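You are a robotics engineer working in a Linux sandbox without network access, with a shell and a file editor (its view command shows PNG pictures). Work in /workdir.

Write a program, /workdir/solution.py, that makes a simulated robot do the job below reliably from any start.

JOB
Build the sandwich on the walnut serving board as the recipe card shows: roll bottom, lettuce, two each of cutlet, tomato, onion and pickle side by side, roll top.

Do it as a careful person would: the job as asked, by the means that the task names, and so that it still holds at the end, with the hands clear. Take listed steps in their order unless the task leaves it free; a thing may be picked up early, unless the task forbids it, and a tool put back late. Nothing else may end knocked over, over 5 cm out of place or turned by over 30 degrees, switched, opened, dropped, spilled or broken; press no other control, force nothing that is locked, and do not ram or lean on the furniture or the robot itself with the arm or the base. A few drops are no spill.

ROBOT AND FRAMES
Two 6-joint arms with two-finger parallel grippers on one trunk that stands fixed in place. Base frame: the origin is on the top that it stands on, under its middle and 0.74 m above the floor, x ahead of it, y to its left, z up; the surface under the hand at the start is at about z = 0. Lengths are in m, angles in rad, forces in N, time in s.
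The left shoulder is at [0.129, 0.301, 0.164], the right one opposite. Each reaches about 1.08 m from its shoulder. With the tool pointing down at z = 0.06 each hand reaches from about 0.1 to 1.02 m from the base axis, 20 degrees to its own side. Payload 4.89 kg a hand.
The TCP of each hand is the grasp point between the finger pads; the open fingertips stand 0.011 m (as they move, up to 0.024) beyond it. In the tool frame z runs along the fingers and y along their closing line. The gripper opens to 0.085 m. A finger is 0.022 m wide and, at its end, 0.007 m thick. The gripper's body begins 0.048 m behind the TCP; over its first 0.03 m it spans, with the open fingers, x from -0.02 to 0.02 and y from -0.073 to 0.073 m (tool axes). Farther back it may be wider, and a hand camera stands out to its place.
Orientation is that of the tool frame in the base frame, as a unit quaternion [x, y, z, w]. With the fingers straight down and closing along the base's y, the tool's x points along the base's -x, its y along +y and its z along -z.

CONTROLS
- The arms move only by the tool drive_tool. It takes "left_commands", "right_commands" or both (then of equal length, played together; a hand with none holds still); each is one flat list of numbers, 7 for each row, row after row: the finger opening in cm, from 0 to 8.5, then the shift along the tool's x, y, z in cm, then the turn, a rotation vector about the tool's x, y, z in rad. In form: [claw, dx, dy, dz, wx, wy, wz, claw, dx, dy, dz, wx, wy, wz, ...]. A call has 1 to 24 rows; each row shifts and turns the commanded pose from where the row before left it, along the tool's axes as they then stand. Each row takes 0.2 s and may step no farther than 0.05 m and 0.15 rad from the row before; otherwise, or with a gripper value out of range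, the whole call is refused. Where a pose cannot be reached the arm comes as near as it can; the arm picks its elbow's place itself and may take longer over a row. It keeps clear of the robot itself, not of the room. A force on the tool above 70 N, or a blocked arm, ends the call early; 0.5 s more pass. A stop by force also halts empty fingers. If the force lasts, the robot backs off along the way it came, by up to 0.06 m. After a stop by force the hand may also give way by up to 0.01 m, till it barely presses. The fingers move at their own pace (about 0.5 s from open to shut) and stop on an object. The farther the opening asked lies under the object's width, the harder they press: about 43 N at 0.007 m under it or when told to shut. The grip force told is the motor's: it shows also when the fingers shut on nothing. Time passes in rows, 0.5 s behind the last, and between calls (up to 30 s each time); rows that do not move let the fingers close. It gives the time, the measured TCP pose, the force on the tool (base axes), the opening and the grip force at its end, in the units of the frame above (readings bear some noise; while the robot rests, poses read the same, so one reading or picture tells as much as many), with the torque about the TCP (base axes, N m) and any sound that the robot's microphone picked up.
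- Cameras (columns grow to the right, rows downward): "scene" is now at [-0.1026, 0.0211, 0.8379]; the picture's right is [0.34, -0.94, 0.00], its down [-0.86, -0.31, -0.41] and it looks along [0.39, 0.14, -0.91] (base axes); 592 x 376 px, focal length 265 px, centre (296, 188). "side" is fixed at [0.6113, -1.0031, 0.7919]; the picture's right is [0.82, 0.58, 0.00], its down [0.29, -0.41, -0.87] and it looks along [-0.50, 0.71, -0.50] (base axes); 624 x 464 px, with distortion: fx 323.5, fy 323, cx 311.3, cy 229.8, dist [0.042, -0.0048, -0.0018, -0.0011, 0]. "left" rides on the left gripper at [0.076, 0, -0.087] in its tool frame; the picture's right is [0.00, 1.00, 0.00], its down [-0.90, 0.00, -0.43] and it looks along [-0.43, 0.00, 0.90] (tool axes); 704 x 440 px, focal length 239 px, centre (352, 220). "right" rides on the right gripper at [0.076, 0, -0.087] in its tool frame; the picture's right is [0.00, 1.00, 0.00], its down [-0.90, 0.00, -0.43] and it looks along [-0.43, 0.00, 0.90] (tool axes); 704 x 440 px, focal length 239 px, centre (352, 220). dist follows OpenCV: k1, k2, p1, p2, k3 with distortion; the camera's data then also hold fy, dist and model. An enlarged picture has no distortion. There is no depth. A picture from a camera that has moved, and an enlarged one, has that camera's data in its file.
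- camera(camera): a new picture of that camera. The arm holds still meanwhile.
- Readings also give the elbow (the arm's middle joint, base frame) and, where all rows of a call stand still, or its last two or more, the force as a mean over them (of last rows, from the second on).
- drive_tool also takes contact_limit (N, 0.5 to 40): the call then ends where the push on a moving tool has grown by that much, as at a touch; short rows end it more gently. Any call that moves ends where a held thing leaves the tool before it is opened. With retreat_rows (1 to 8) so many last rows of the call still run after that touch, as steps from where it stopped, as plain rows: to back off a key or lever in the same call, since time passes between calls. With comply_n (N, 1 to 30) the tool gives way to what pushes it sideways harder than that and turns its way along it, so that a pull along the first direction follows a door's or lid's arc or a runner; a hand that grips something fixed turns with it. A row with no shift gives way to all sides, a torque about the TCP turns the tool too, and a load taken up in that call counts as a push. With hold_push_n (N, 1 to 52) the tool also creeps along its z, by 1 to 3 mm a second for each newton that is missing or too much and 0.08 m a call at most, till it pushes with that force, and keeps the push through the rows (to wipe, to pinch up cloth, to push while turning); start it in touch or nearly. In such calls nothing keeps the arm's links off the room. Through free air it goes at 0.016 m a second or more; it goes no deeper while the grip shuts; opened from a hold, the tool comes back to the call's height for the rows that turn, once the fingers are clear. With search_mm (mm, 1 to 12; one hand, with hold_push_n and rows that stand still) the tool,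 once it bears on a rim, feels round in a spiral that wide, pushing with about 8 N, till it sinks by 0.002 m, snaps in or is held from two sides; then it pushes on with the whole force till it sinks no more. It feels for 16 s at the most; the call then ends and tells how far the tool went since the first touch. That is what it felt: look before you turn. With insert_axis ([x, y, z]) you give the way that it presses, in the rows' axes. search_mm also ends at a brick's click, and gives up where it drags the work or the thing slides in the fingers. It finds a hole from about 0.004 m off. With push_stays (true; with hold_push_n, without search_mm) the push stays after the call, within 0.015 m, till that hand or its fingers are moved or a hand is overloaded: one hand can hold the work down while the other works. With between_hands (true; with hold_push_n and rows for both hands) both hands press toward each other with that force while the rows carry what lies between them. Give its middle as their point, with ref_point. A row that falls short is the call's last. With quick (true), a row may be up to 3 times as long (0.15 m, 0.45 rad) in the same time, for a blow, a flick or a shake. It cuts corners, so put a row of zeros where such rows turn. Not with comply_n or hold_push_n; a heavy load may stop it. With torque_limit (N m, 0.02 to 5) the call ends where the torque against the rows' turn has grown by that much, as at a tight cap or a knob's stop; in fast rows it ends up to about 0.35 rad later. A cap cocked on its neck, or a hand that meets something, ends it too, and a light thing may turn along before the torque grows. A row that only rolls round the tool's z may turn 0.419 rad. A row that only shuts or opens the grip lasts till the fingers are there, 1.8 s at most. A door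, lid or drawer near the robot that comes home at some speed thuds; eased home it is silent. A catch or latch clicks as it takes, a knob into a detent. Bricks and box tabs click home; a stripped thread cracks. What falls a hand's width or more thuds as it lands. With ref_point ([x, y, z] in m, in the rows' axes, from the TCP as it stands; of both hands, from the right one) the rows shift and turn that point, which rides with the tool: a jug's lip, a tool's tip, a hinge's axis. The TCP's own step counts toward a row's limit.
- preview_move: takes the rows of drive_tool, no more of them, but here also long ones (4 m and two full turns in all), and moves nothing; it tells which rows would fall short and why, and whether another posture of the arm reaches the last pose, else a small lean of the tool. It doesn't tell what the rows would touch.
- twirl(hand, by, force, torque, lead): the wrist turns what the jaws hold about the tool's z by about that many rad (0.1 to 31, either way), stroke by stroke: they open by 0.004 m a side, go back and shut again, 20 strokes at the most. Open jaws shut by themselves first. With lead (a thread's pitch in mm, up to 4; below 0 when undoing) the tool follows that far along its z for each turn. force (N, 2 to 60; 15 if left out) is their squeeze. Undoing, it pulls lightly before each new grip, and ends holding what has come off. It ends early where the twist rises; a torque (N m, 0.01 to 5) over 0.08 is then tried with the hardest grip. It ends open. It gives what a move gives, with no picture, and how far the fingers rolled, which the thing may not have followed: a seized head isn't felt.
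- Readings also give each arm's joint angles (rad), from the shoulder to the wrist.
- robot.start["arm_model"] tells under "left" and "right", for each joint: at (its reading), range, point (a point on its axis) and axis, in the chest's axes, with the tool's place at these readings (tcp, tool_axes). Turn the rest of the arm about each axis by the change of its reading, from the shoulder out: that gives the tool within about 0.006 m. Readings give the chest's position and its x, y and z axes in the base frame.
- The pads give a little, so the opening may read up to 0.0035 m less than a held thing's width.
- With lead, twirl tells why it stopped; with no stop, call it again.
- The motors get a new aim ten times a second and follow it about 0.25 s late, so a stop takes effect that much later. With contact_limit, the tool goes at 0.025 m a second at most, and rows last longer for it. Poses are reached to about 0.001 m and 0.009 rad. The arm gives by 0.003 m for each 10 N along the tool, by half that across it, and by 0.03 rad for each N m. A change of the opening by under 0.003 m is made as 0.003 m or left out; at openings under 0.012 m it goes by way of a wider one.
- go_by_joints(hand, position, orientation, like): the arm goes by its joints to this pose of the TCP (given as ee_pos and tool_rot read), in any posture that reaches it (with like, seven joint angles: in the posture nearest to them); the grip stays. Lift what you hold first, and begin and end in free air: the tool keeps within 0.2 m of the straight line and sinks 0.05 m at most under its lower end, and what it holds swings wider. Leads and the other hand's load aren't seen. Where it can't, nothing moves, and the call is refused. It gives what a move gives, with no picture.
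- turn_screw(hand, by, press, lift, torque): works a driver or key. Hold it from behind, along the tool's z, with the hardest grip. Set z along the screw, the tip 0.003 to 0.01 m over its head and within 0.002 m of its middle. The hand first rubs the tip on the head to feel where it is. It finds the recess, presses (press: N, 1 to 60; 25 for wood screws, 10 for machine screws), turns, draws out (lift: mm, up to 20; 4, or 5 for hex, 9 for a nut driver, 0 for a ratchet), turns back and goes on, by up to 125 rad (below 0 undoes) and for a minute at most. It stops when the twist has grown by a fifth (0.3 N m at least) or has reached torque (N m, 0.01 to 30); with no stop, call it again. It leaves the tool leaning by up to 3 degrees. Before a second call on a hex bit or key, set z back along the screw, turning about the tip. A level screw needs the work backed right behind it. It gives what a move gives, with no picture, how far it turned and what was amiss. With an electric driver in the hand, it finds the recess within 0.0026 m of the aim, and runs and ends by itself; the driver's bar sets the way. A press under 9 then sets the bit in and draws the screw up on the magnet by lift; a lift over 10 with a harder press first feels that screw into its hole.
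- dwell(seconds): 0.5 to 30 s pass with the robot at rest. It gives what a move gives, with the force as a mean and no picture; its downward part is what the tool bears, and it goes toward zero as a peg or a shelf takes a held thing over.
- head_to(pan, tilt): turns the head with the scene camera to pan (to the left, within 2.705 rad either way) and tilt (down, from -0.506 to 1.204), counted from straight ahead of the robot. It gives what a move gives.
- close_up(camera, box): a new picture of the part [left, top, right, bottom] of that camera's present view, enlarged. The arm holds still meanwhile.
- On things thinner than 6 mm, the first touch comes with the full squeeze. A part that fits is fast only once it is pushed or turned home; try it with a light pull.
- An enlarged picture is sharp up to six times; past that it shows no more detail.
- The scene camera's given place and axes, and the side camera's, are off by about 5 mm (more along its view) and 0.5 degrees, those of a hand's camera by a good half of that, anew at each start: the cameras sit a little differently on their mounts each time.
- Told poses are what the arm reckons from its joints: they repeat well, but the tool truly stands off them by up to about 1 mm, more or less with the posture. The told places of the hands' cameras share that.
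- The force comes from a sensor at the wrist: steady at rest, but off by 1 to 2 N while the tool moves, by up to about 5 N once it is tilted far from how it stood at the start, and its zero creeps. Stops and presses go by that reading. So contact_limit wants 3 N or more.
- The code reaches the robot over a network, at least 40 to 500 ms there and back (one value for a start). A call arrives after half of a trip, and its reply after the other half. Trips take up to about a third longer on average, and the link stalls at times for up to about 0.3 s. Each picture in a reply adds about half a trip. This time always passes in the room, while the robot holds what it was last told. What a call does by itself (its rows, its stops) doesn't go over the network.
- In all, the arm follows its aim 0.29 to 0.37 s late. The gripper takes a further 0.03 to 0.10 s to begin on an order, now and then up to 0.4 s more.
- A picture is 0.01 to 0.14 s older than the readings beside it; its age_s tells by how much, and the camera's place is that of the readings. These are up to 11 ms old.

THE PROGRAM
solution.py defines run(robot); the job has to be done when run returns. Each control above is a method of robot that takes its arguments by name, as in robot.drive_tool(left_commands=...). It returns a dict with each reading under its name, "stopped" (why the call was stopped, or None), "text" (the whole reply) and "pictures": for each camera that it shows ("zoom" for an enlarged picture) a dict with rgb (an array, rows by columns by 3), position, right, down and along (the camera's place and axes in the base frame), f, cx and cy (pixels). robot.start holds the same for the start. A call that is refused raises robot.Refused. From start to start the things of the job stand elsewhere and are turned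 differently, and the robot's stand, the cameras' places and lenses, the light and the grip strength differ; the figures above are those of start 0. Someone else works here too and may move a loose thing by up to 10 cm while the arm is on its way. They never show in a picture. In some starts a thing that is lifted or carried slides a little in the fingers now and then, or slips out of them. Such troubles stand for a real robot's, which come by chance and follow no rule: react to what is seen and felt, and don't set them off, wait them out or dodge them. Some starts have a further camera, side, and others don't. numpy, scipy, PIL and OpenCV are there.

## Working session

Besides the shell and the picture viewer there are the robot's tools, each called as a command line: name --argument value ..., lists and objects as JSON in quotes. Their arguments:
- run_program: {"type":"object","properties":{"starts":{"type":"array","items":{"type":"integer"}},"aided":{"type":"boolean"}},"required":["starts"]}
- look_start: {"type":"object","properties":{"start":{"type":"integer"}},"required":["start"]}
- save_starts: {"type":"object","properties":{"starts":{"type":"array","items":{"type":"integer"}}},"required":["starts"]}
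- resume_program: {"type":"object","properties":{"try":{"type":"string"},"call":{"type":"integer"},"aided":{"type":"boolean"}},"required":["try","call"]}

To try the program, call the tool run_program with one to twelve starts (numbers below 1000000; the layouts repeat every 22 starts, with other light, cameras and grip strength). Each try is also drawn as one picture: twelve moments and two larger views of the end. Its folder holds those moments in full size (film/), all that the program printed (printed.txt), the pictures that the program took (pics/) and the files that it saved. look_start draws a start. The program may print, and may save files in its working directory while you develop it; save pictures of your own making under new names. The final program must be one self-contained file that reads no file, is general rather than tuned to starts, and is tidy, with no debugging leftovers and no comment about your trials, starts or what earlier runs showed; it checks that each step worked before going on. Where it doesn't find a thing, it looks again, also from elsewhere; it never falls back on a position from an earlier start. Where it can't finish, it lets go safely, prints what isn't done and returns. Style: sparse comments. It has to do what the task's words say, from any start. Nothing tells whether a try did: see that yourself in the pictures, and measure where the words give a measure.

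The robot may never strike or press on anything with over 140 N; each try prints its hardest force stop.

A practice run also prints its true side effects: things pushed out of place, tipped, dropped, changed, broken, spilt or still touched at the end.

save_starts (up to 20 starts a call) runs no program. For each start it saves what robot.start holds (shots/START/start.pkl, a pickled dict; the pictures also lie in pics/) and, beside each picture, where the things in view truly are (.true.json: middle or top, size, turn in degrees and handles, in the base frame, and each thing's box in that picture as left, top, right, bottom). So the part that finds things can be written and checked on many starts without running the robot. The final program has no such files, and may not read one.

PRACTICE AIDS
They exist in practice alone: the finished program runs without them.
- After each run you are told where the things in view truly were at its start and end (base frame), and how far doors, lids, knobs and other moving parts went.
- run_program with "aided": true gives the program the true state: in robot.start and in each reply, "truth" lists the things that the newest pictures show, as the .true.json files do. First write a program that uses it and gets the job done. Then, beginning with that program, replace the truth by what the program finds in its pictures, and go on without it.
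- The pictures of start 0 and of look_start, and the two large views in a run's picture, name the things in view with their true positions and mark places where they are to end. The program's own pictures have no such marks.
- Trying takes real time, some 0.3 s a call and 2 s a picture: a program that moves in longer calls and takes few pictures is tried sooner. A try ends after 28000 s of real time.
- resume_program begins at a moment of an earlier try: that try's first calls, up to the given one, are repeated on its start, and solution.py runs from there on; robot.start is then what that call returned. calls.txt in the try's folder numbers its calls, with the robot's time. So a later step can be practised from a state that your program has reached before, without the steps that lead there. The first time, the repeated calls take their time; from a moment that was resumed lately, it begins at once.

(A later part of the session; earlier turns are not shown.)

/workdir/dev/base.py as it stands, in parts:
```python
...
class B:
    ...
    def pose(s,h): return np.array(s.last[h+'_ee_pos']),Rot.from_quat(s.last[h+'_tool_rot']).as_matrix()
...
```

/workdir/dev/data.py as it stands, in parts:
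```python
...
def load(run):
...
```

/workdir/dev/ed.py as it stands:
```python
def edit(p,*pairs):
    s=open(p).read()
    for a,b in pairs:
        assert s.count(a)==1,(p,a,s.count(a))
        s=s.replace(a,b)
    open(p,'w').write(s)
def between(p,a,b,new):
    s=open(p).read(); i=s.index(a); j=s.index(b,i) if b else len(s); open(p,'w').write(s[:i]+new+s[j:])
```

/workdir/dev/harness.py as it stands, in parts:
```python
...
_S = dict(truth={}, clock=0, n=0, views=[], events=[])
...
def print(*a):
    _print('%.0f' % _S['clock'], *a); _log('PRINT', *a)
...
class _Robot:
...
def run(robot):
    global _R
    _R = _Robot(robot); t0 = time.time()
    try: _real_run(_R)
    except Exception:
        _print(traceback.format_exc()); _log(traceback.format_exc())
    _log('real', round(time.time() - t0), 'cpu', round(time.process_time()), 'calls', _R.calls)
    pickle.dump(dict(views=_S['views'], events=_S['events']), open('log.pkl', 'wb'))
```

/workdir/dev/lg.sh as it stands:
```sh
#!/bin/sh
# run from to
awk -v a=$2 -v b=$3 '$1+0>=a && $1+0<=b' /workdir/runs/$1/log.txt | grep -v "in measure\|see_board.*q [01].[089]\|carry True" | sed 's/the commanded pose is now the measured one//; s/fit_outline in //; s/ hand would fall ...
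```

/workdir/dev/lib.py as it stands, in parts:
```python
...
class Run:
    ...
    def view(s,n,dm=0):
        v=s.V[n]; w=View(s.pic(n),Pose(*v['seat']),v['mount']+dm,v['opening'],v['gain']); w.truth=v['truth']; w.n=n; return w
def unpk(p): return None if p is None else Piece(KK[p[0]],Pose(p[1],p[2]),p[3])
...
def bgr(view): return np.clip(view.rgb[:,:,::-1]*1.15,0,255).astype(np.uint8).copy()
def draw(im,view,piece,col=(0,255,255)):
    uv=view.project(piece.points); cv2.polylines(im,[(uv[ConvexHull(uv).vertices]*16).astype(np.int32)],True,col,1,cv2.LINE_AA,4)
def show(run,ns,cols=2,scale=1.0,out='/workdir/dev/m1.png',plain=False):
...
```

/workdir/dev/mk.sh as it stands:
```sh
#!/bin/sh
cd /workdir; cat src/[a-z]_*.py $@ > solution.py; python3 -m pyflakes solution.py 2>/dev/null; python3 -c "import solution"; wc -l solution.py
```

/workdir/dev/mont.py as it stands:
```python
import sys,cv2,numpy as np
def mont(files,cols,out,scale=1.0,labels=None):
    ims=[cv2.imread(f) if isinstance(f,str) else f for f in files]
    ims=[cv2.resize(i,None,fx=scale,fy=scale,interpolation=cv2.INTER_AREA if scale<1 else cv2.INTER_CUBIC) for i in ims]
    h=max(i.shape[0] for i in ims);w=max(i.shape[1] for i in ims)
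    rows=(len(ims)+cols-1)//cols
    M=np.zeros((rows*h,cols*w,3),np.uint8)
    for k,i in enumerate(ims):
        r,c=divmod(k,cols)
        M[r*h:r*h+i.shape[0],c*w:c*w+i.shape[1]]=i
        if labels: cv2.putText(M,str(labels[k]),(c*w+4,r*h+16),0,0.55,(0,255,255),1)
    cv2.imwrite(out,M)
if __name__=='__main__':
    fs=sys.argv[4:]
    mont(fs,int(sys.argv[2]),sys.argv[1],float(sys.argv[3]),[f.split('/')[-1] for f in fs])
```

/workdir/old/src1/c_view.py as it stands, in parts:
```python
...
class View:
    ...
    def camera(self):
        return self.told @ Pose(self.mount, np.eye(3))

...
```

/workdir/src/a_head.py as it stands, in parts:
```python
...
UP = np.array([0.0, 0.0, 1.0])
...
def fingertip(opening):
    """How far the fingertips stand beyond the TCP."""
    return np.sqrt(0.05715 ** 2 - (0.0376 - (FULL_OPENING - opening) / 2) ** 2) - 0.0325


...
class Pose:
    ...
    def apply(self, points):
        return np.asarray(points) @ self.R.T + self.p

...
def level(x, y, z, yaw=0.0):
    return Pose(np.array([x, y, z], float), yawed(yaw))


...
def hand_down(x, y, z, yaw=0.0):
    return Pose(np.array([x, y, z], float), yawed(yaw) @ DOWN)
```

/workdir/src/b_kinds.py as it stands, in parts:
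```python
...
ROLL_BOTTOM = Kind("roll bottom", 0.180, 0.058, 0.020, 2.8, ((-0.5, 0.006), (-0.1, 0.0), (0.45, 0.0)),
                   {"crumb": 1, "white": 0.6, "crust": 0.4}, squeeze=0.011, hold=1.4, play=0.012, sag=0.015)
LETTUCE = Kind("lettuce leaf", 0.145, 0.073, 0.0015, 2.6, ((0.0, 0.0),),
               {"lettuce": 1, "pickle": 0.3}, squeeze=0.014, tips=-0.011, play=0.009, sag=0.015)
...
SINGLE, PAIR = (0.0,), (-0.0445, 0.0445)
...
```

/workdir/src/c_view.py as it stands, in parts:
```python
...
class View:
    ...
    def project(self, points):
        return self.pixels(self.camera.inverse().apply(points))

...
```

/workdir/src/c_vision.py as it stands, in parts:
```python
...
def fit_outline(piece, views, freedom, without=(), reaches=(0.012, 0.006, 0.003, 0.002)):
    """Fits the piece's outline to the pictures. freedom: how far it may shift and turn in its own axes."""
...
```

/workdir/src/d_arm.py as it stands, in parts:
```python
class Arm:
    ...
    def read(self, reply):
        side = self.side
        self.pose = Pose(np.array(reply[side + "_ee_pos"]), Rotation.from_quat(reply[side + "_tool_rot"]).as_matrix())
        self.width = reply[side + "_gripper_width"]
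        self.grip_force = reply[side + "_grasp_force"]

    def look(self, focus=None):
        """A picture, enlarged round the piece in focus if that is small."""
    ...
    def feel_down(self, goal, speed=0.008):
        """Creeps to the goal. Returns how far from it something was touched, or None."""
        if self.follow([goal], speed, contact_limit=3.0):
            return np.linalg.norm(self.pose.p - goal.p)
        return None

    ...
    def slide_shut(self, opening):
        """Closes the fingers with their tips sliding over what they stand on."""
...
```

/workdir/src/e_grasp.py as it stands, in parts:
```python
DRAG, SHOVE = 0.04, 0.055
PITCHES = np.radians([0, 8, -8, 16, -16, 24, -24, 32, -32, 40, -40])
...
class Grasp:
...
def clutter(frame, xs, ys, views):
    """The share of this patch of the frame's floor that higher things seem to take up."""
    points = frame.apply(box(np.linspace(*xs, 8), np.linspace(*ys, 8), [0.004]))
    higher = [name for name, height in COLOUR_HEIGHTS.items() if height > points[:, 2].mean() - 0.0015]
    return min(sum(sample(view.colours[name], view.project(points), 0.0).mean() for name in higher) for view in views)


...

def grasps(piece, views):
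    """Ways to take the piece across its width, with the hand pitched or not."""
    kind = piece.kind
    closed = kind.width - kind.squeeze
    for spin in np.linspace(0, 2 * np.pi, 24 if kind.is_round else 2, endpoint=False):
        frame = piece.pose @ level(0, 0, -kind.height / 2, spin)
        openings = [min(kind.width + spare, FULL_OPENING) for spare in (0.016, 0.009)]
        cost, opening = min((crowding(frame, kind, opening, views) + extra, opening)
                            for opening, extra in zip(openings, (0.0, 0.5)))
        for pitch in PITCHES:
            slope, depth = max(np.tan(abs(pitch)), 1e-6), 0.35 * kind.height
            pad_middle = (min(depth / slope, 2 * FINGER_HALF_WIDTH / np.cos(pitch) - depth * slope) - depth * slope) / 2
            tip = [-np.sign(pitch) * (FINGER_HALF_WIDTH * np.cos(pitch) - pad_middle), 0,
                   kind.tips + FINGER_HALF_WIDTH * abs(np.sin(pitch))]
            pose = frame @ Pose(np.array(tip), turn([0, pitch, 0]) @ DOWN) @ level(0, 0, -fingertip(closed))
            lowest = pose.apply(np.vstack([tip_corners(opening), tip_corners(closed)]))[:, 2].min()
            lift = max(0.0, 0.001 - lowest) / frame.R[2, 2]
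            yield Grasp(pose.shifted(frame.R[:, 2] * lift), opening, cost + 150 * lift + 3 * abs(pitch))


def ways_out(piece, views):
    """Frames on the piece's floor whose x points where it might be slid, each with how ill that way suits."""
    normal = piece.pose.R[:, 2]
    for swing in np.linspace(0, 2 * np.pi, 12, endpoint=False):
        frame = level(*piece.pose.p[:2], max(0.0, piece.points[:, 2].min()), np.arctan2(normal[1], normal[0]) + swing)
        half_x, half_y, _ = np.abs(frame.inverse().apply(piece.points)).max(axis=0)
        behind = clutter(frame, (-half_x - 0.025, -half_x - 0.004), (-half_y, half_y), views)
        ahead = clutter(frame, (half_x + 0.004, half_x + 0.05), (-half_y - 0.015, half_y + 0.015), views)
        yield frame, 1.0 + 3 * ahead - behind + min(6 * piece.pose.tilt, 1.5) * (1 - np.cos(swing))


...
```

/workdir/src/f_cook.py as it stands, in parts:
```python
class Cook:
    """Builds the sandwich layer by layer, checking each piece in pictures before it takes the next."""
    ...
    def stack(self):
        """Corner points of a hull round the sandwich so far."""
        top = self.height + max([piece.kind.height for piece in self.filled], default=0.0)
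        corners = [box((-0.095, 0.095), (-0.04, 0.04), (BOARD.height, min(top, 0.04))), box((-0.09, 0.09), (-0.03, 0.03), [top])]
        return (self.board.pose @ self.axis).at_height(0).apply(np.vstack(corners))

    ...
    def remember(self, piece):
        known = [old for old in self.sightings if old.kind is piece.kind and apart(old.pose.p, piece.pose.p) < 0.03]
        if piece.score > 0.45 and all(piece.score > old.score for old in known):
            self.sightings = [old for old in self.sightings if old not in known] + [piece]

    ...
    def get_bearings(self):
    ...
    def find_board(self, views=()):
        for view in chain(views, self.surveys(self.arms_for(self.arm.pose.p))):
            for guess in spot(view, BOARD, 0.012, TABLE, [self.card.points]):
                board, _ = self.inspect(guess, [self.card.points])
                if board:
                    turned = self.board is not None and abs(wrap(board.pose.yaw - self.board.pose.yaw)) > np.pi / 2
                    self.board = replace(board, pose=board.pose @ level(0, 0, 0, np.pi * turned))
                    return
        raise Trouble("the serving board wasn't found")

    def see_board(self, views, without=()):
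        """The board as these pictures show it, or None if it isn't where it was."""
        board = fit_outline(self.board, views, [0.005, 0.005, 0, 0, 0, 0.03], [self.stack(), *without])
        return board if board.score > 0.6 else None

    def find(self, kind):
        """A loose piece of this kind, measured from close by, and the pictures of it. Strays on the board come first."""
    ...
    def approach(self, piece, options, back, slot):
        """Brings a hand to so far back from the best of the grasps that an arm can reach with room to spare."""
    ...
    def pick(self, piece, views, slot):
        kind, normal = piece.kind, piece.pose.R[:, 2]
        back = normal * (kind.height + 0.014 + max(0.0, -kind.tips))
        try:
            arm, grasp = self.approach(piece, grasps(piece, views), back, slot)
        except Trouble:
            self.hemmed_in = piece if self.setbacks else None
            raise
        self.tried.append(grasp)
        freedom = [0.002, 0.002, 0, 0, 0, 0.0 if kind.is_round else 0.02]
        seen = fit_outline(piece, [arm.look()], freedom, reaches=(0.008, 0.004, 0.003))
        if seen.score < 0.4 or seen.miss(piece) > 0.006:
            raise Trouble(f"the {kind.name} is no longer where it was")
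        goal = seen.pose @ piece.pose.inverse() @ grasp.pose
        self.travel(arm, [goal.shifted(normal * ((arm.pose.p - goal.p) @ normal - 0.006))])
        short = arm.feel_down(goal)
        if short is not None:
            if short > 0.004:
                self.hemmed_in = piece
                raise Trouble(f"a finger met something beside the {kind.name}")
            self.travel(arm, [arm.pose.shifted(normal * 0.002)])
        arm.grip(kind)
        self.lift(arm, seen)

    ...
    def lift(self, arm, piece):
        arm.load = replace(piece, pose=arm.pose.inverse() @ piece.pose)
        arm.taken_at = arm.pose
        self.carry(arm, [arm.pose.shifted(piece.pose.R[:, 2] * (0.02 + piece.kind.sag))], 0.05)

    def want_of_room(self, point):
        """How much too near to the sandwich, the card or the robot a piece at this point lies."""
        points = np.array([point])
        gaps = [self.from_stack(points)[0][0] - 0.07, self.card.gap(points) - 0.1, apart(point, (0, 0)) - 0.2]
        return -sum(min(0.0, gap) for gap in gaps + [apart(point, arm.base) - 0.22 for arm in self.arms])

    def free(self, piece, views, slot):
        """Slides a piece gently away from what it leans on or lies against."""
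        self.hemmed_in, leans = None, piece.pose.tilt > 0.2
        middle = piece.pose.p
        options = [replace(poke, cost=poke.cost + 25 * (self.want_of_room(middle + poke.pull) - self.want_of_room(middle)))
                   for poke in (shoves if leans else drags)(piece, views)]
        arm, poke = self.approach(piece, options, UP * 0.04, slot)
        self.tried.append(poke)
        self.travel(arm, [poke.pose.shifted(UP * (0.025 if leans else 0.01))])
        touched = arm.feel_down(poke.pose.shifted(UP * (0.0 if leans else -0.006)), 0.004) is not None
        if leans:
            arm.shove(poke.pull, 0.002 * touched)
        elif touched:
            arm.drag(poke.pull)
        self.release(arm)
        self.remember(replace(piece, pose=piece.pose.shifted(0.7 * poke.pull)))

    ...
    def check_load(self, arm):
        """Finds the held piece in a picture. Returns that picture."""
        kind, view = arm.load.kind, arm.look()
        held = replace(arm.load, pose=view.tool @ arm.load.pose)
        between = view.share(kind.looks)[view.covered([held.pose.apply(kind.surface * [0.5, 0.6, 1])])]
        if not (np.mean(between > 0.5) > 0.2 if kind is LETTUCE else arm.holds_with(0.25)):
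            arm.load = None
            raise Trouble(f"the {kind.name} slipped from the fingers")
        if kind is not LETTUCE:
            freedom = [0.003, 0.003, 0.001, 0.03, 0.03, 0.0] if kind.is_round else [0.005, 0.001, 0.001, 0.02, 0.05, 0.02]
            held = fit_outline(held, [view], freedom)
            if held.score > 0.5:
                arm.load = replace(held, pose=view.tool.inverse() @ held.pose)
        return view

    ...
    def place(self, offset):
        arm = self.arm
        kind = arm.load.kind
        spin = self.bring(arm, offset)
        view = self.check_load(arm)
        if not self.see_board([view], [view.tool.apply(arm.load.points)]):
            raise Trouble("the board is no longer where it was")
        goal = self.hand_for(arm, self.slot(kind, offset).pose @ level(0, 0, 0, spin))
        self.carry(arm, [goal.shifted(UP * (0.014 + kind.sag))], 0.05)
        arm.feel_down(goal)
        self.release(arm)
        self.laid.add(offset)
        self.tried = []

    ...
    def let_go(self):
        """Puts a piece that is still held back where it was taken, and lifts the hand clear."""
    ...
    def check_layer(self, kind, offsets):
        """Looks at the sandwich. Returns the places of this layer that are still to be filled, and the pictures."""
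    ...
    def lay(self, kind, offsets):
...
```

```bash
cd /workdir; F='set_opening 0.0[4-9][0-9][0-9] -> [0-9.]* force 0.[0-3]'; dev/lg.sh 031_start8 90 215 170 | grep -v "$F\|check_layer \[\|spot_near"; awk '$1+0>=54 && $1+0<=62' runs/031_start6/log.txt | cut -c1-200; grep -h -A4 "roll.* in pick\|in pick.*roll" runs/0[23]*/log.txt | grep "carry" | awk '{print $5}' | sort -n | tr '\n' ' '
```

```text
  94.5    measure in inspect [16, 18] lettuce leaf [ 460. -114.   19.] yaw 86 tilt 0.0 q 0.98 | err [-0.3  0.4  0. ]
  94.5 pick call 54   
  98.5    approach left open 0.085 cost 0.00 tool tilt 0 twist -0.92 at [ 0.4597 -0.1136  0.0263]
  98.5    pick [19] lettuce leaf [ 460. -112.   19.] yaw 86 tilt 0.0 q 0.97 | err [-0.2  2.4  0. ]
 104.2    feel_down touch None off [ 0.4  0.3 -0.8]
 112.1 place call 61 
 112.1 PRINT TEST board belief moved 0.051 lettuce leaf
 116.3    see_board [20] serving board [286.  79.   8.] yaw 82 tilt 0.0 q 0.11 | err [-48.3   9.2   0. ] dyaw -6.9 true tilt 0
 116.3 PRINT Trying again: the board is no longer where it was.
 116.3 let_go call 64
 124.9    feel_down touch None off [ 0.2 -0.2  0.9]
 128.0 check_layer call 69 lettuce leaf 
 133.1    see_board [21, 22] serving board [272.  75.   8.] yaw 84 tilt 0.0 q 0.14 | err [-62.    5.1   0. ] dyaw -4.6 true tilt 0
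 144.5    measure in inspect [25, 27] serving board [334.  70.   8.] yaw 89 tilt 0.0 q 1.00 | err [-0.2  0.4  0. ] dyaw -0.3 true tilt 0
 149.4    check_layer empty [0.0] misses []
 149.4 find call 89 lettuce leaf
 155.2    measure in inspect [31, 33] lettuce leaf [ 460. -113.   19.] yaw 88 tilt 0.0 q 0.89 | err [-0.1  0.6  0. ]
 155.2 pick call 96   
 160.9    approach left open 0.085 cost 0.00 tool tilt 0 twist 2.26 at [ 0.4599 -0.1134  0.0263]
 160.9    pick [34] lettuce leaf [ 460. -115.   19.] yaw 88 tilt 0.0 q 0.88 | err [-0.1 -1.2  0. ]
 166.6    feel_down touch None off [ 0.  -0.3 -0.2]
 174.5 place call 103 
 178.2 PRINT Trying again: the lettuce leaf slipped from the fingers.
 178.2 let_go call 106
 181.5 check_layer call 108 lettuce leaf 
 188.1    check_layer empty [0.0] misses []
 188.1 find call 113 lettuce leaf
 194.9    measure in inspect [39, 41] lettuce leaf [ 466. -114.   19.] yaw 86 tilt 0.0 q 0.85 | err [-0.7  1.5  1. ]
 194.9 pick call 120   
 198.1    approach left open 0.085 cost 0.00 tool tilt 0 twist -0.93 at [ 0.4663 -0.1135  0.0263]
 198.1    pick [42] lettuce leaf [ 466. -112.   19.] yaw 85 tilt 0.0 q 0.86 | err [-1.1  2.5  1. ]
 203.8    feel_down touch None off [ 0.3 -0.  -0.2]
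 205.0    set_opening 0.0590 -> 0.0593 force 0.50 fz -0.3
 207.1 place call 127 
 210.7 PRINT Trying again: the lettuce leaf slipped from the fingers.
 210.7 let_go call 130
 214.2 check_layer call 132 lettuce leaf 
  54.4    feel_down touch None off [ 0.2 -0.1 -1.3]
  55.8    set_opening 0.0470 -> 0.0480 force 2.10 fz 1.5
  55.8    holds_with 1.4 True last 2.1
  61.3    holds_with 0.25 False last 0.0
  61.3 PRINT Trying again: the roll bottom slipped from the fingers.
  61.3 let_go call 37
1.20 1.30 1.30 1.40 1.40 1.50 1.50 1.50 1.50 1.60 1.60 1.60 1.60 1.70 1.70 1.70 1.70 1.70 1.70 1.80 1.80 1.80 1.80 1.90 1.90 1.90 1.90 1.90 1.90 1.90 2.00 2.00 2.00 2.00 2.00 2.10 2.20 2.20 2.20 2.20 2.20 2.30 2.30 2.40 2.40 2.40 2.40 2.40 2.50 2.50 2.50 2.50 2.60 2.60 2.60 2.60 2.60 2.70 3.00 
```

```bash
cd /workdir; python3 dev/lib.py 031_start8 19 31 34 35 39 42; python3 -c "
import sys; sys.path.insert(0,'dev')
from lib import *
show('/workdir/runs/031_start6',[11,12],2,0.8,'/workdir/dev/m2.png')"; awk '$1+0>=104 && $1+0<=128 || $1+0>=166 && $1+0<=179' runs/031_start8/log.txt | cut -c1-150;  sed -n 29,38p runs/031_start6/calls.txt
```

```text
 104.2    feel_down touch None off [ 0.4  0.3 -0.8]
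 110.0    set_opening 0.0590 -> 0.0593 force 0.00 fz -0.1
 112.1    carry True force 0.20 width 0.0593
 112.1 place call 61 
 112.1 PRINT TEST board belief moved 0.051 lettuce leaf
 116.3    carry True force 0.10 width 0.0593
 116.3    fit_outline in see_board [20] serving board [286.  79.   8.] yaw 82 tilt 0.0 q 0.11 | err [-48.3   9.2   0. ] dyaw -6.9 true tilt 0
 116.3 PRINT Trying again: the board is no longer where it was.
 116.3 let_go call 64
 124.9    feel_down touch None off [ 0.2 -0.2  0.9]
 126.2    set_opening 0.0850 -> 0.0852 force 0.10 fz 0.0
 128.0 check_layer call 69 lettuce leaf 
 166.6    feel_down touch None off [ 0.  -0.3 -0.2]
 172.5    set_opening 0.0590 -> 0.0593 force 0.00 fz 0.0
 174.5    carry True force 0.00 width 0.0593
 174.5 place call 103 
 178.2    carry True force 0.10 width 0.0593
 178.2 PRINT Trying again: the lettuce leaf slipped from the fingers.
 178.2 let_go call 106
29 48.2 s camera
30 49.7 s drive_tool
31 54.4 s drive_tool
32 55.8 s drive_tool
33 57.7 s drive_tool
34 57.9 s camera
35 59.1 s dwell
36 60.2 s dwell
37 61.3 s dwell
38 62.5 s drive_tool
```

View /workdir/dev/m1.png

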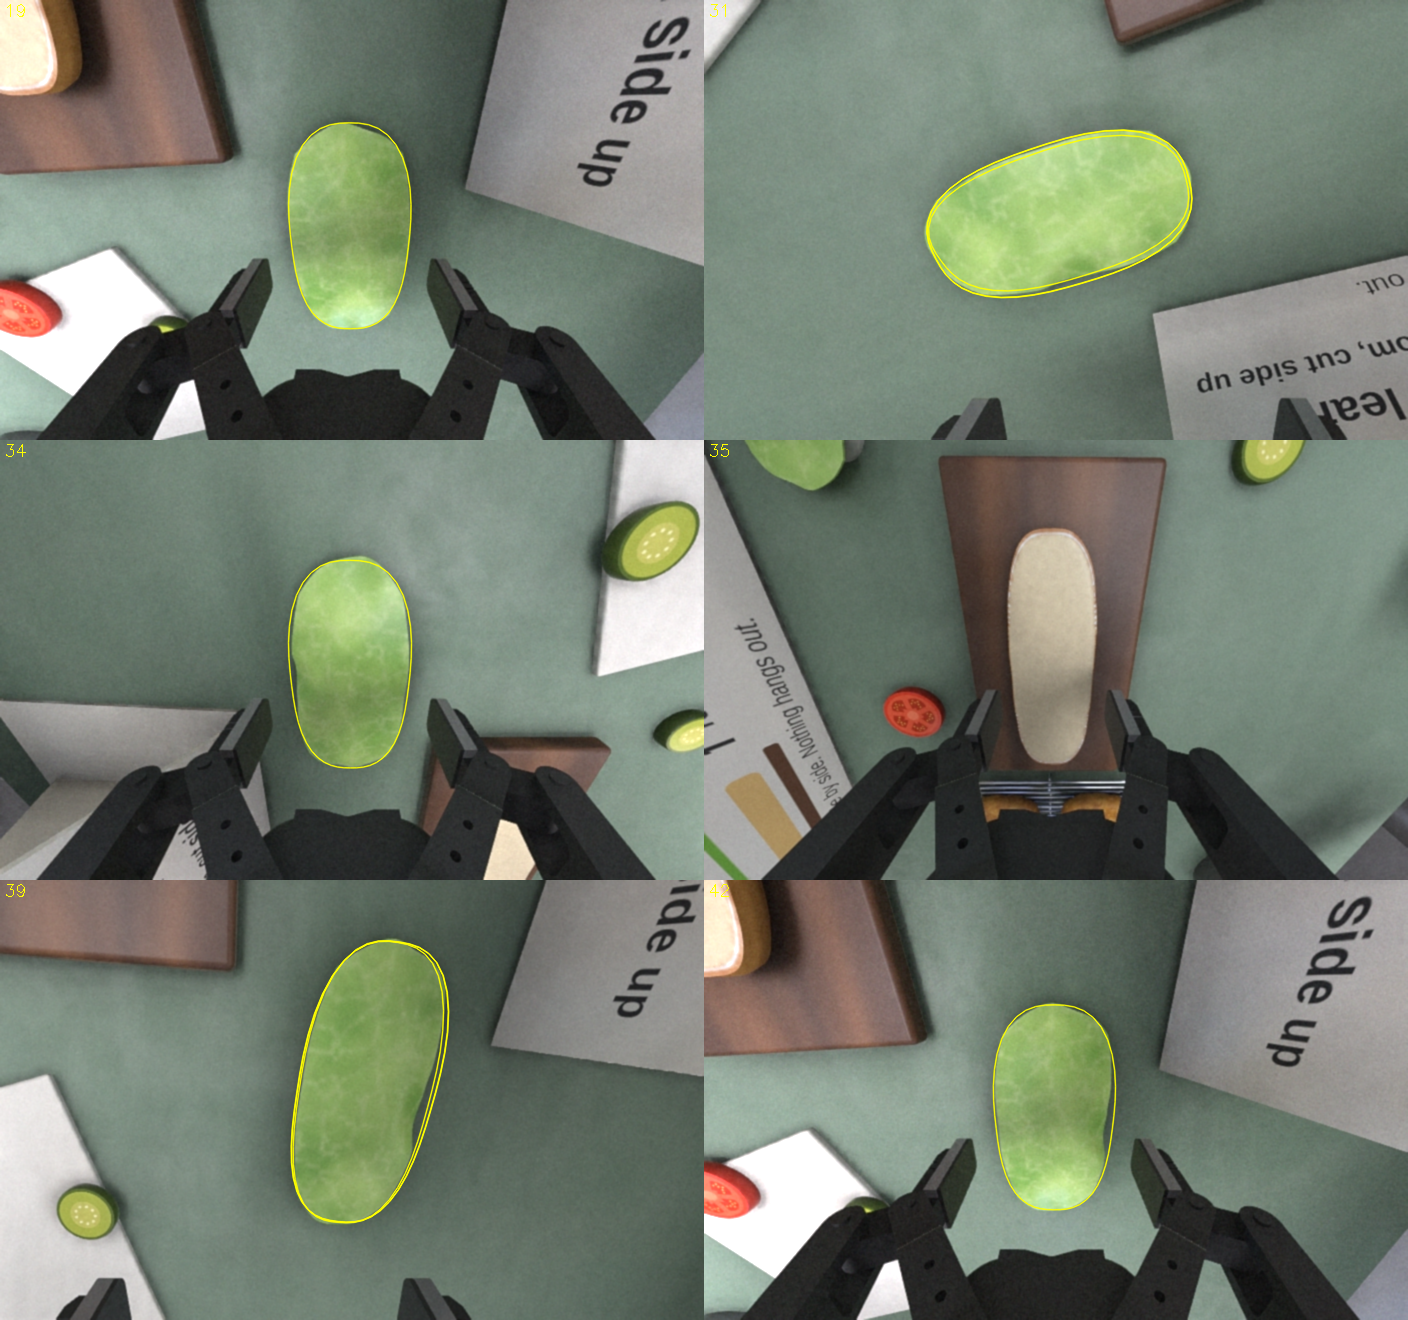

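View /workdir/dev/m2.png

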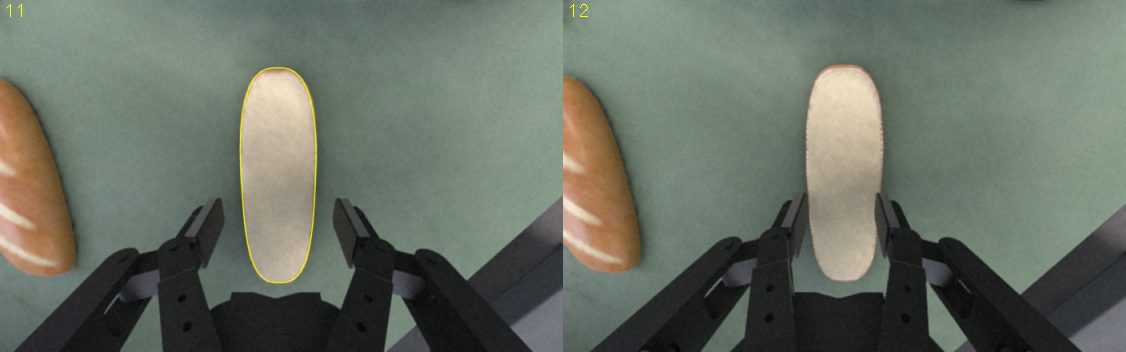

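```bash
cd /workdir; cat > dev/t10.py <<'EOF'
import glob,re,numpy as np,sys
one=[];two=[]
for f in sorted(sum([glob.glob('runs/'+a+'_*/log.txt') for a in sys.argv[1:]],[])):
    for l in open(f):
        m=re.search(r'in see_board \[([^]]*)\].* q ([\d.]+)(?: \| err \[([^]]*)\])?',l)
        if m:
            e=np.array(m.group(3).split(),float) if m.group(3) else np.zeros(3); q=float(m.group(2))
            (two if ',' in m.group(1) else one).append((q,np.hypot(*e[:2])))
            if q<.85 or np.hypot(*e[:2])>4: print(f[5:-8],l.split()[0],m.group(1),q,e)
for a in one,two: a=np.array(a); print(len(a),np.percentile(a[:,0],[0,1,5,50]),np.percentile(a[:,1],[50,95,99,100]))
EOF
python3 dev/t10.py 01[7-9] 02[0-5] 03[01]
```

```text
017_start0 81.1 12 1.0 [-0.4 -7.7  0. ]
017_start2 120.7 24, 25 0.8 [-2.7  0.1  0. ]
017_start2 138.1 31, 32 0.78 [-2.1  1.1  0. ]
017_start2 160.1 37, 38 0.8 [-2.6  0.   0. ]
017_start2 186.7 44, 45 0.74 [-1.4  1.7  0. ]
017_start2 210.1 51, 52 0.8 [-2.5 -0.9  0. ]
017_start2 242.6 57, 58 0.72 [-0.4  1.5  0. ]
017_start2 265.8 64, 65 0.68 [-2.   1.1  0. ]
017_start2 295.9 72, 73 0.33 [24.9  1.   0. ]
017_start2 337.2 86, 87 0.67 [-0.9  1.9  0. ]
019_start2 163.8 31, 32 0.81 [-2.8  0.3  0. ]
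019_start2 193.2 38, 39 0.8 [-2.4  1.6  0. ]
019_start2 211.2 44, 45 0.8 [-2.9  0.7  0. ]
019_start2 252.7 54, 55 0.8 [-1.4  2.   0. ]
020_start15 129.6 20 0.97 [-7.  -0.1  0. ]
020_start47 141.8 20 0.8 [-0.9  1.   0. ]
025_start15 128.9 20 0.83 [-1.3  0.6  0. ]
025_start20 74.2 12 1.0 [-1.1  6.6  0. ]
025_start20 131.4 20 0.78 [-2.1 10.7  0. ]
030_start20 126.9 20 1.0 [-1.9 10.9  0. ]
030_start3 64.8 8 0.79 [-0.4 -2.   0. ]
030_start3 118.6 16 0.85 [-1.6  5.7  0. ]
030_start4 116.4 24 0.88 [-0.7 -5.6  0. ]
031_start19 121.3 17 0.9 [-0.8  4.6  0. ]
031_start19 168.6 25 0.53 [ 11.7 -42.6   0. ]
031_start19 187.5 26, 27 0.54 [ 12.3 -44.4   0. ]
031_start3 65.4 8 0.79 [-0.3 -2.1  0. ]
031_start3 793.0 161 0.8 [  4.6 -37.4   0. ]
031_start3 807.1 162, 163 0.61 [  5.2 -40.3   0. ]
031_start6 577.5 127 0.72 [8.2 1.4 0. ]
031_start6 591.6 128, 129 0.7 [7.  1.5 0. ]
031_start7 106.5 16 0.87 [0.3 7.1 0. ]
031_start7 147.2 24, 25 0.64 [-0.  32.8  0. ]
031_start7 175.3 31 0.49 [ 0.8 25.5  0. ]
031_start7 190.1 32, 33 0.65 [ 0.1 20.6  0. ]
031_start7 219.5 39 0.97 [ 0.2 20.6  0. ]
031_start8 116.3 20 0.11 [-48.3   9.2   0. ]
031_start8 133.1 21, 22 0.14 [-62.    5.1   0. ]
031_start9 613.7 109 1.0 [ 0.3 -4.9  0. ]
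326 [0.11   0.735  0.8825 1.    ] [ 1.20623203  3.48811819 24.28465216 49.16838415]
471 [0.14  0.647 0.92  1.   ] [ 1.16619038  2.45967478 21.89619157 62.20940443]
```

```bash
cd /workdir; cat > /tmp/e4.py <<'EOF'
exec(open('dev/ed.py').read())
edit('src/e_grasp.py',
("DRAG, SHOVE = 0.04, 0.055","DRAG, SHOVE = 0.035, 0.05"),
('''        ahead = clutter(frame, (half_x + 0.004, half_x + 0.05), (-half_y - 0.015, half_y + 0.015), views)
        yield frame, 1.0 + 3 * ahead - behind + min(6 * piece.pose.tilt, 1.5) * (1 - np.cos(swing))
''','''        ahead = sum(clutter(frame, half_x + np.array(xs), (-half_y, half_y), views) for xs in ((0.004, 0.025), (0.025, 0.05)))
        yield frame, 5 * ahead - behind + min(6 * piece.pose.tilt, 1.5) * (1 - np.cos(swing))
'''),
('''def grasps(piece, views):
    """Ways to take the piece across its width, with the hand pitched or not."""
''','''def grasps(piece, views, along=0.0):
    """Ways to take the piece across its width, so far along from its middle, with the hand pitched or not."""
'''),
("frame = piece.pose @ level(0, 0, -kind.height / 2, spin)","frame = piece.pose @ level(along, 0, -kind.height / 2, spin)"))
edit('src/f_cook.py',
('''        """The board as these pictures show it, or None if it isn't where it was."""
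        board = fit_outline(self.board, views, [0.005, 0.005, 0, 0, 0, 0.03], [self.stack(), *without])
        return board if board.score > 0.6 else None
''','''        """The board as these pictures show it; its score is low if it isn't where it was."""
        return fit_outline(self.board, views, [0.005, 0.005, 0, 0, 0, 0.03], [self.stack(), *without])
'''),
("if not self.see_board([view], [view.tool.apply(arm.load.points)]):","if self.see_board([view], [view.tool.apply(arm.load.points)]).score < 0.6:"),
('''        if board:
            self.board = board
        else:
            self.find_board()
''','''        if board.score > 0.82:
            self.board = board
        else:
            self.find_board(views)
'''),
("        if kind is not LETTUCE:\n            freedom","        if not kind.sag:\n            freedom"),
('''        try:
            arm, grasp = self.approach(piece, grasps(piece, views), back, slot)
''','''        along = (0.0, 0.025, -0.025)[self.setbacks % 3] if kind is LETTUCE else 0.0    # a grip leaves its edge tucked in
        try:
            arm, grasp = self.approach(piece, grasps(piece, views, along), back, slot)
'''),
('''        middle = piece.pose.p
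        options = [replace(poke, cost=poke.cost + 25 * (self.want_of_room(middle + poke.pull) - self.want_of_room(middle)))
                   for poke in (shoves if leans else drags)(piece, views)]
''','''        costs = {poke: poke.cost + 25 * self.want_of_room(piece.pose.p + poke.pull)
                 for poke in (shoves if leans else drags)(piece, views)}
        options = [replace(poke, cost=cost - min(costs.values())) for poke, cost in costs.items()]
'''))
EOF
python3 /tmp/e4.py; cat > dev/t11.py <<'EOF'
import sys; sys.path.insert(0,'/workdir/dev')
from lib import *
ims=[]
for d,ns in (('031_start10',[49,47]),('031_start10',[58,60]),('030_start3',[37,35]),('030_start3',[49,47])):
    R=Run('/workdir/runs/'+d); e=[e for e in R.events if e['f']=='measure' and e['views']==ns][0]; p=unpk(e['r']); vs=[R.view(n) for n in ns]
    im=bgr(vs[0]); draw(im,vs[0],p)
    for f,c in ways_out(p,vs):
        u=vs[0].project(f.apply([0.055,0,0])); cv2.putText(im,'%.1f'%c,(int(u[0])-15,int(u[1])+5),0,.6,(0,0,255),2)
    ims.append(im)
mont(ims,2,'/workdir/dev/m1.png',0.8,[1,2,3,4])
EOF
python3 dev/t11.py; dev/mk.sh dev/harness.py; rm -f log.txt
```

```text
1469 solution.py
```

View /workdir/dev/m1.png

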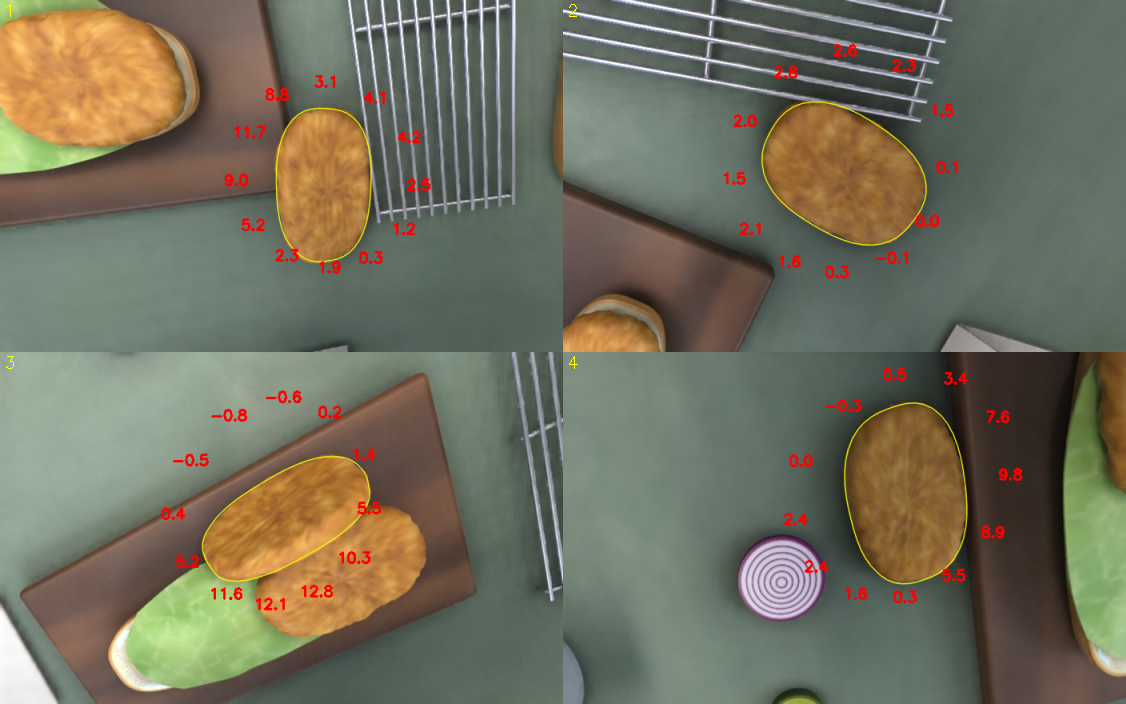

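resume_program --try "031_start8" --call 88 --aided true

```text
start 8: the program ran to its end; ended at 150 s after 0 calls; force stops 0; side effects: none; picture: runs/032_start8/film.png
truly, at the start (base frame, m): roll bottom middle [0.305, 0.554, 0.01], turned 112.0 degrees; lettuce leaf middle [0.46, -0.114, 0.019], its own corners [[0.436, -0.054, 0.017], [0.429, -0.169, 0.018], [0.483, -0.173, 0.018], [0.492, -0.057, 0.017]], 100% lying open; fried cutlet middle [0.285, 0.255, 0.021], turned -96.0 degrees; fried cutlet middle [0.395, 0.255, 0.021], turned -87.0 degrees; tomato slice middle [0.202, -0.154, 0.011], turned -119.0 degrees; tomato slice middle [0.462, 0.128, 0.005], turned 98.0 degrees; red onion slice middle [0.299, -0.415, 0.005], turned 50.0 degrees; red onion slice middle [0.408, -0.372, 0.005], turned -123.0 degrees; pickle chip middle [0.206, -0.059, 0.005], turned -48.0 degrees; pickle chip middle [0.306, -0.19, 0.011], turned 36.0 degrees; roll top middle [0.383, 0.385, 0.013], turned -178.0 degrees; walnut serving board middle [0.334, 0.07, 0.008], turned -91.0 degrees; recipe card middle [0.647, 0.117, 0.133], turned -95.0 degrees; small draining rack middle [0.34, 0.255, 0.007], turned -90.0 degrees
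truly, at the end (base frame, m): roll bottom middle [0.334, 0.072, 0.026], turned 89.0 degrees; lettuce leaf middle [0.46, -0.114, 0.019], its own corners [[0.435, -0.054, 0.017], [0.43, -0.169, 0.018], [0.485, -0.172, 0.017], [0.492, -0.057, 0.016]], 100% lying open; fried cutlet middle [0.285, 0.255, 0.021], turned -96.0 degrees; fried cutlet middle [0.395, 0.255, 0.021], turned -87.0 degrees; tomato slice middle [0.202, -0.154, 0.011], turned -119.0 degrees; tomato slice middle [0.462, 0.128, 0.005], turned 98.0 degrees; red onion slice middle [0.299, -0.415, 0.005], turned 50.0 degrees; red onion slice middle [0.408, -0.372, 0.005], turned -123.0 degrees; pickle chip middle [0.206, -0.059, 0.005], turned -48.0 degrees; pickle chip middle [0.306, -0.19, 0.011], turned 36.0 degrees; roll top middle [0.383, 0.385, 0.013], turned -178.0 degrees; walnut serving board middle [0.334, 0.07, 0.008], turned -91.0 degrees; small draining rack middle [0.34, 0.255, 0.007], turned -90.0 degrees; recipe card middle [0.647, 0.117, 0.133], turned -95.0 degrees; white prep mat middle [0.246, -0.241, 0.003], turned -73.0 degrees
Traceback (most recent call last):
  File "solution.py", line 1465, in run
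    try: _real_run(_R)
         ~~~~~~~~~^^^^
  File "solution.py", line 1372, in run
    cook = Cook(robot)
  File "solution.py", line 850, in __init__
    self.arms = [Arm(robot, "left"), Arm(robot, "right")]
                 ~~~^^^^^^^^^^^^^^^
  File "solution.py", line 595, in __init__
    self.seat = self.pose.inverse() @ told_place(robot.start["pictures"][side])
                                                 ~~~~~~~~~~~~~~~~~~~~~~~^^^^^^
KeyError: 'left'
```

```bash
cd /workdir; python3 - <<'EOF'
exec(open('dev/ed.py').read())
edit('dev/harness.py',("    _R = _Robot(robot); t0 = time.time()\n","""    _R = _Robot(robot); t0 = time.time()
    if 'left' not in _R.start['pictures'] or 'right' not in _R.start['pictures']:
        _R.start = dict(_R.start, pictures={s: _R.camera(camera=s)['pictures'][s] for s in ('left', 'right')})
"""))
EOF
dev/mk.sh dev/harness.py; rm -f log.txt
```

```text
1471 solution.py
```

resume_program --try "031_start8" --call 88 --aided true

```text
start 8: the program ran to its end; ended at 567 s after 279 calls; force stops 0; side effects: none; picture: runs/033_start8/film.png
truly, at the start (base frame, m): roll bottom middle [0.305, 0.554, 0.01], turned 112.0 degrees; lettuce leaf middle [0.46, -0.114, 0.019], its own corners [[0.436, -0.054, 0.017], [0.429, -0.169, 0.018], [0.483, -0.173, 0.018], [0.492, -0.057, 0.017]], 100% lying open; fried cutlet middle [0.285, 0.255, 0.021], turned -96.0 degrees; fried cutlet middle [0.395, 0.255, 0.021], turned -87.0 degrees; tomato slice middle [0.202, -0.154, 0.011], turned -119.0 degrees; tomato slice middle [0.462, 0.128, 0.005], turned 98.0 degrees; red onion slice middle [0.299, -0.415, 0.005], turned 50.0 degrees; red onion slice middle [0.408, -0.372, 0.005], turned -123.0 degrees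; pickle chip middle [0.206, -0.059, 0.005], turned -48.0 degrees; pickle chip middle [0.306, -0.19, 0.011], turned 36.0 degrees; roll top middle [0.383, 0.385, 0.013], turned -178.0 degrees; walnut serving board middle [0.334, 0.07, 0.008], turned -91.0 degrees; recipe card middle [0.647, 0.117, 0.133], turned -95.0 degrees; small draining rack middle [0.34, 0.255, 0.007], turned -90.0 degrees
truly, at the end (base frame, m): roll bottom middle [0.334, 0.072, 0.026], turned 89.0 degrees; lettuce leaf middle [0.439, -0.114, 0.013], its own corners [[0.422, -0.052, 0.001], [0.407, -0.167, 0.001], [0.458, -0.172, 0.021], [0.473, -0.06, 0.022]], 100% lying open; fried cutlet middle [0.285, 0.255, 0.021], turned -96.0 degrees; fried cutlet middle [0.395, 0.255, 0.021], turned -87.0 degrees; tomato slice middle [0.202, -0.154, 0.011], turned -119.0 degrees; tomato slice middle [0.462, 0.128, 0.005], turned 98.0 degrees; red onion slice middle [0.299, -0.415, 0.005], turned 50.0 degrees; red onion slice middle [0.408, -0.372, 0.005], turned -123.0 degrees; pickle chip middle [0.206, -0.059, 0.005], turned -48.0 degrees; pickle chip middle [0.306, -0.19, 0.011], turned 36.0 degrees; roll top middle [0.383, 0.385, 0.013], turned -178.0 degrees; walnut serving board middle [0.334, 0.07, 0.008], turned -91.0 degrees
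218 Trying again: the lettuce leaf slipped from the fingers.
256 Trying again: the lettuce leaf slipped from the fingers.
295 Trying again: the lettuce leaf slipped from the fingers.
335 Trying again: the lettuce leaf slipped from the fingers.
370 Trying again: the lettuce leaf slipped from the fingers.
394 Trying again: neither arm reaches the lettuce leaf.
431 Trying again: the lettuce leaf slipped from the fingers.
447 Trying again: neither arm reaches the lettuce leaf.
504 Trying again: the lettuce leaf slipped from the fingers.
532 Trying again: the lettuce leaf is no longer where it was.
551 Trying again: the lettuce leaf is no longer where it was.
558 Stopped: the lettuce leaf couldn't be laid.
567 Not done: lettuce leaf, cutlet, tomato slice, onion slice, pickle chip, roll top.
```

```bash
cd /workdir; F='set_opening 0.0[4-9][0-9][0-9] -> [0-9.]* force 0.[0-1]'; dev/lg.sh 033_start8 185 400 160 | grep -v "$F\|check_layer\|spot_near\|let_go\|find call\|place call\|pick call"
```

```text
 185.1    measure in inspect [6, 8] serving board [334.  70.   8.] yaw 89 tilt 0.0 q 1.00 | err [ 0.3 -0.2  0. ] dyaw -0.3 true tilt 0
 190.9    measure in inspect [12, 10] roll bottom [334.  72.  29.] yaw 89 tilt 8.6 q 1.00 | err [-0.4  0.1  2.6] dyaw -0.0 true tilt 0
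 200.9    measure in inspect [14, 16] lettuce leaf [ 460. -114.   19.] yaw 88 tilt 0.0 q 0.91 | err [0.1 0.  0. ]
 205.1    approach left open 0.085 cost 0.00 tool tilt 0 twist -0.89 at [ 0.4601 -0.114   0.0263]
 205.1    pick [17] lettuce leaf [ 460. -112.   19.] yaw 87 tilt 0.0 q 0.93 | err [-0.4  2.   0. ]
 211.1    feel_down touch None off [-0.5 -0.2  0.3]
 218.1 PRINT Trying again: the lettuce leaf slipped from the fingers.
 219.7    set_opening 0.0690 -> 0.0691 force 0.20 fz -0.3
 233.0    measure in inspect [24, 22] lettuce leaf [ 465. -113.   19.] yaw 88 tilt 0.0 q 0.81 | err [0.3 0.6 1. ]
 238.9    approach left open 0.085 cost 0.00 tool tilt 0 twist 2.23 at [ 0.4662 -0.0884  0.0263]
 238.9    pick [25] lettuce leaf [ 464. -114.   19.] yaw 89 tilt 0.0 q 0.88 | err [-0.8 -0.3  1. ]
 244.6    feel_down touch None off [ 0.2 -0.6  0.2]
 256.1 PRINT Trying again: the lettuce leaf slipped from the fingers.
 273.4    measure in inspect [30, 32] lettuce leaf [ 470. -114.   19.] yaw 87 tilt 0.0 q 0.81 | err [-0.4  1.   1. ]
 282.0    approach left open 0.085 cost 0.00 tool tilt 0 twist 2.27 at [ 0.4683 -0.139   0.0263]
 282.0    pick [33] lettuce leaf [ 469. -117.   19.] yaw 89 tilt 0.0 q 0.81 | err [-1.3 -1.5  1. ]
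 287.7    feel_down touch None off [ 0.5  0.1 -0.4]
 289.2    set_opening 0.0590 -> 0.0593 force 0.50 fz 0.5
 295.1 PRINT Trying again: the lettuce leaf slipped from the fingers.
 315.8    measure in inspect [38, 40] lettuce leaf [ 476. -116.   19.] yaw 85 tilt 0.0 q 0.58 | err [-0.5 -0.2  2. ]
 321.7    approach left open 0.085 cost 0.00 tool tilt 0 twist -0.94 at [ 0.4755 -0.1162  0.0263]
 321.7    pick [41] lettuce leaf [ 474. -114.   19.] yaw 84 tilt 0.0 q 0.82 | err [-1.6  2.4  2. ]
 327.5    feel_down touch None off [-0.   0.5 -0.7]
 328.7    set_opening 0.0590 -> 0.0593 force 0.60 fz 0.4
 334.7 PRINT Trying again: the lettuce leaf slipped from the fingers.
 353.7    measure in inspect [48, 46] lettuce leaf [ 479. -116.   19.] yaw 84 tilt 0.0 q 0.83 | err [-0.6  1.1  2. ]
 357.4    approach left open 0.085 cost 0.00 tool tilt 0 twist -1.00 at [ 0.482  -0.0911  0.0263]
 357.4    pick [49] lettuce leaf [ 479. -113.   19.] yaw 82 tilt 0.0 q 0.80 | err [-0.7  3.6  2. ]
 363.2    feel_down touch None off [ 0.  -0.4 -0.3]
 370.3 PRINT Trying again: the lettuce leaf slipped from the fingers.
 385.3    measure in inspect [54, 56] lettuce leaf [ 486. -117.   11.] yaw 83 tilt 0.0 q 0.63 | err [-0.3  0.6 -6.1]
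 385.3 gather call 156  
 394.1 PRINT Trying again: neither arm reaches the lettuce leaf.
```

```bash
cd /workdir; cat > dev/exp9.py <<'EOF'

def _exp(robot):
    c = Cook(robot); c.get_bearings(); c.lay(ROLL_BOTTOM, SINGLE)
    slot = c.slot(LETTUCE, 0.0)
    for wide, narrow in ((0.040, 0.014), (0.046, 0.008)):
        leaf, views = c.find(LETTUCE)
        options = [Grasp(leaf.pose @ hand_down(0, 0, fingertip(wide) - 0.005, flip), wide, 0.0) for flip in (0, np.pi)]
        arm, grasp = c.approach(leaf, options, UP * 0.015, slot)
        print('touch', arm.feel_down(grasp.pose)); arm.look()
        arm.slide_shut(narrow); arm.look(); print('force', arm.grip_force, arm.width)
        c.lift(arm, leaf); arm.look()
        print([(t['centre']) for t in _S['truth'] if 'lettuce' in t['name']])
        try:
            c.place(0.0); print(c.check_layer(LETTUCE, SINGLE)[0]); return
        except Trouble as t:
            print(t); c.let_go(); c.remember(leaf)
_real_run = _exp
EOF
dev/mk.sh dev/harness.py dev/exp9.py; rm -f log.txt
```

```text
1488 solution.py
```

resume_program --try "031_start8" --call 88 --aided true

```text
start 8: the program ran to its end; ended at 254 s after 68 calls; force stops 0; side effects: none; picture: runs/034_start8/film.png
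truly, at the start (base frame, m): roll bottom middle [0.305, 0.554, 0.01], turned 112.0 degrees; lettuce leaf middle [0.46, -0.114, 0.019], its own corners [[0.436, -0.054, 0.017], [0.429, -0.169, 0.018], [0.483, -0.173, 0.018], [0.492, -0.057, 0.017]], 100% lying open; fried cutlet middle [0.285, 0.255, 0.021], turned -96.0 degrees; fried cutlet middle [0.395, 0.255, 0.021], turned -87.0 degrees; tomato slice middle [0.202, -0.154, 0.011], turned -119.0 degrees; tomato slice middle [0.462, 0.128, 0.005], turned 98.0 degrees; red onion slice middle [0.299, -0.415, 0.005], turned 50.0 degrees; red onion slice middle [0.408, -0.372, 0.005], turned -123.0 degrees; pickle chip middle [0.206, -0.059, 0.005], turned -48.0 degrees; pickle chip middle [0.306, -0.19, 0.011], turned 36.0 degrees; roll top middle [0.383, 0.385, 0.013], turned -178.0 degrees; walnut serving board middle [0.334, 0.07, 0.008], turned -91.0 degrees; recipe card middle [0.647, 0.117, 0.133], turned -95.0 degrees; small draining rack middle [0.34, 0.255, 0.007], turned -90.0 degrees
truly, at the end (base frame, m): roll bottom middle [0.334, 0.072, 0.026], turned 89.0 degrees; lettuce leaf middle [0.453, -0.111, 0.023], its own corners [[0.437, -0.051, 0.016], [0.425, -0.165, 0.017], [0.474, -0.169, 0.023], [0.479, -0.055, 0.017]], 92% lying open; fried cutlet middle [0.285, 0.255, 0.021], turned -96.0 degrees; fried cutlet middle [0.395, 0.255, 0.021], turned -87.0 degrees; tomato slice middle [0.202, -0.154, 0.011], turned -119.0 degrees; tomato slice middle [0.462, 0.128, 0.005], turned 98.0 degrees; red onion slice middle [0.299, -0.415, 0.005], turned 50.0 degrees; red onion slice middle [0.408, -0.372, 0.005], turned -123.0 degrees; pickle chip middle [0.206, -0.059, 0.005], turned -48.0 degrees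; pickle chip middle [0.306, -0.19, 0.011], turned 36.0 degrees; roll top middle [0.383, 0.385, 0.013], turned -178.0 degrees; walnut serving board middle [0.334, 0.07, 0.008], turned -91.0 degrees; small draining rack middle [0.34, 0.255, 0.007], turned -90.0 degrees; upturned relish dish middle [0.46, -0.114, 0.01], turned -94.0 degrees; recipe card middle [0.647, 0.117, 0.133], turned -95.0 degrees; white prep mat middle [0.246, -0.241, 0.003], turned -73.0 degrees
207 touch 0.006383352728814398
214 force 0.8 0.0137
216 [[0.459, -0.113, 0.022]]
220 the lettuce leaf slipped from the fingers
236 touch None
245 force 1.1 0.0077
246 [[0.453, -0.111, 0.023]]
251 the lettuce leaf slipped from the fingers
```

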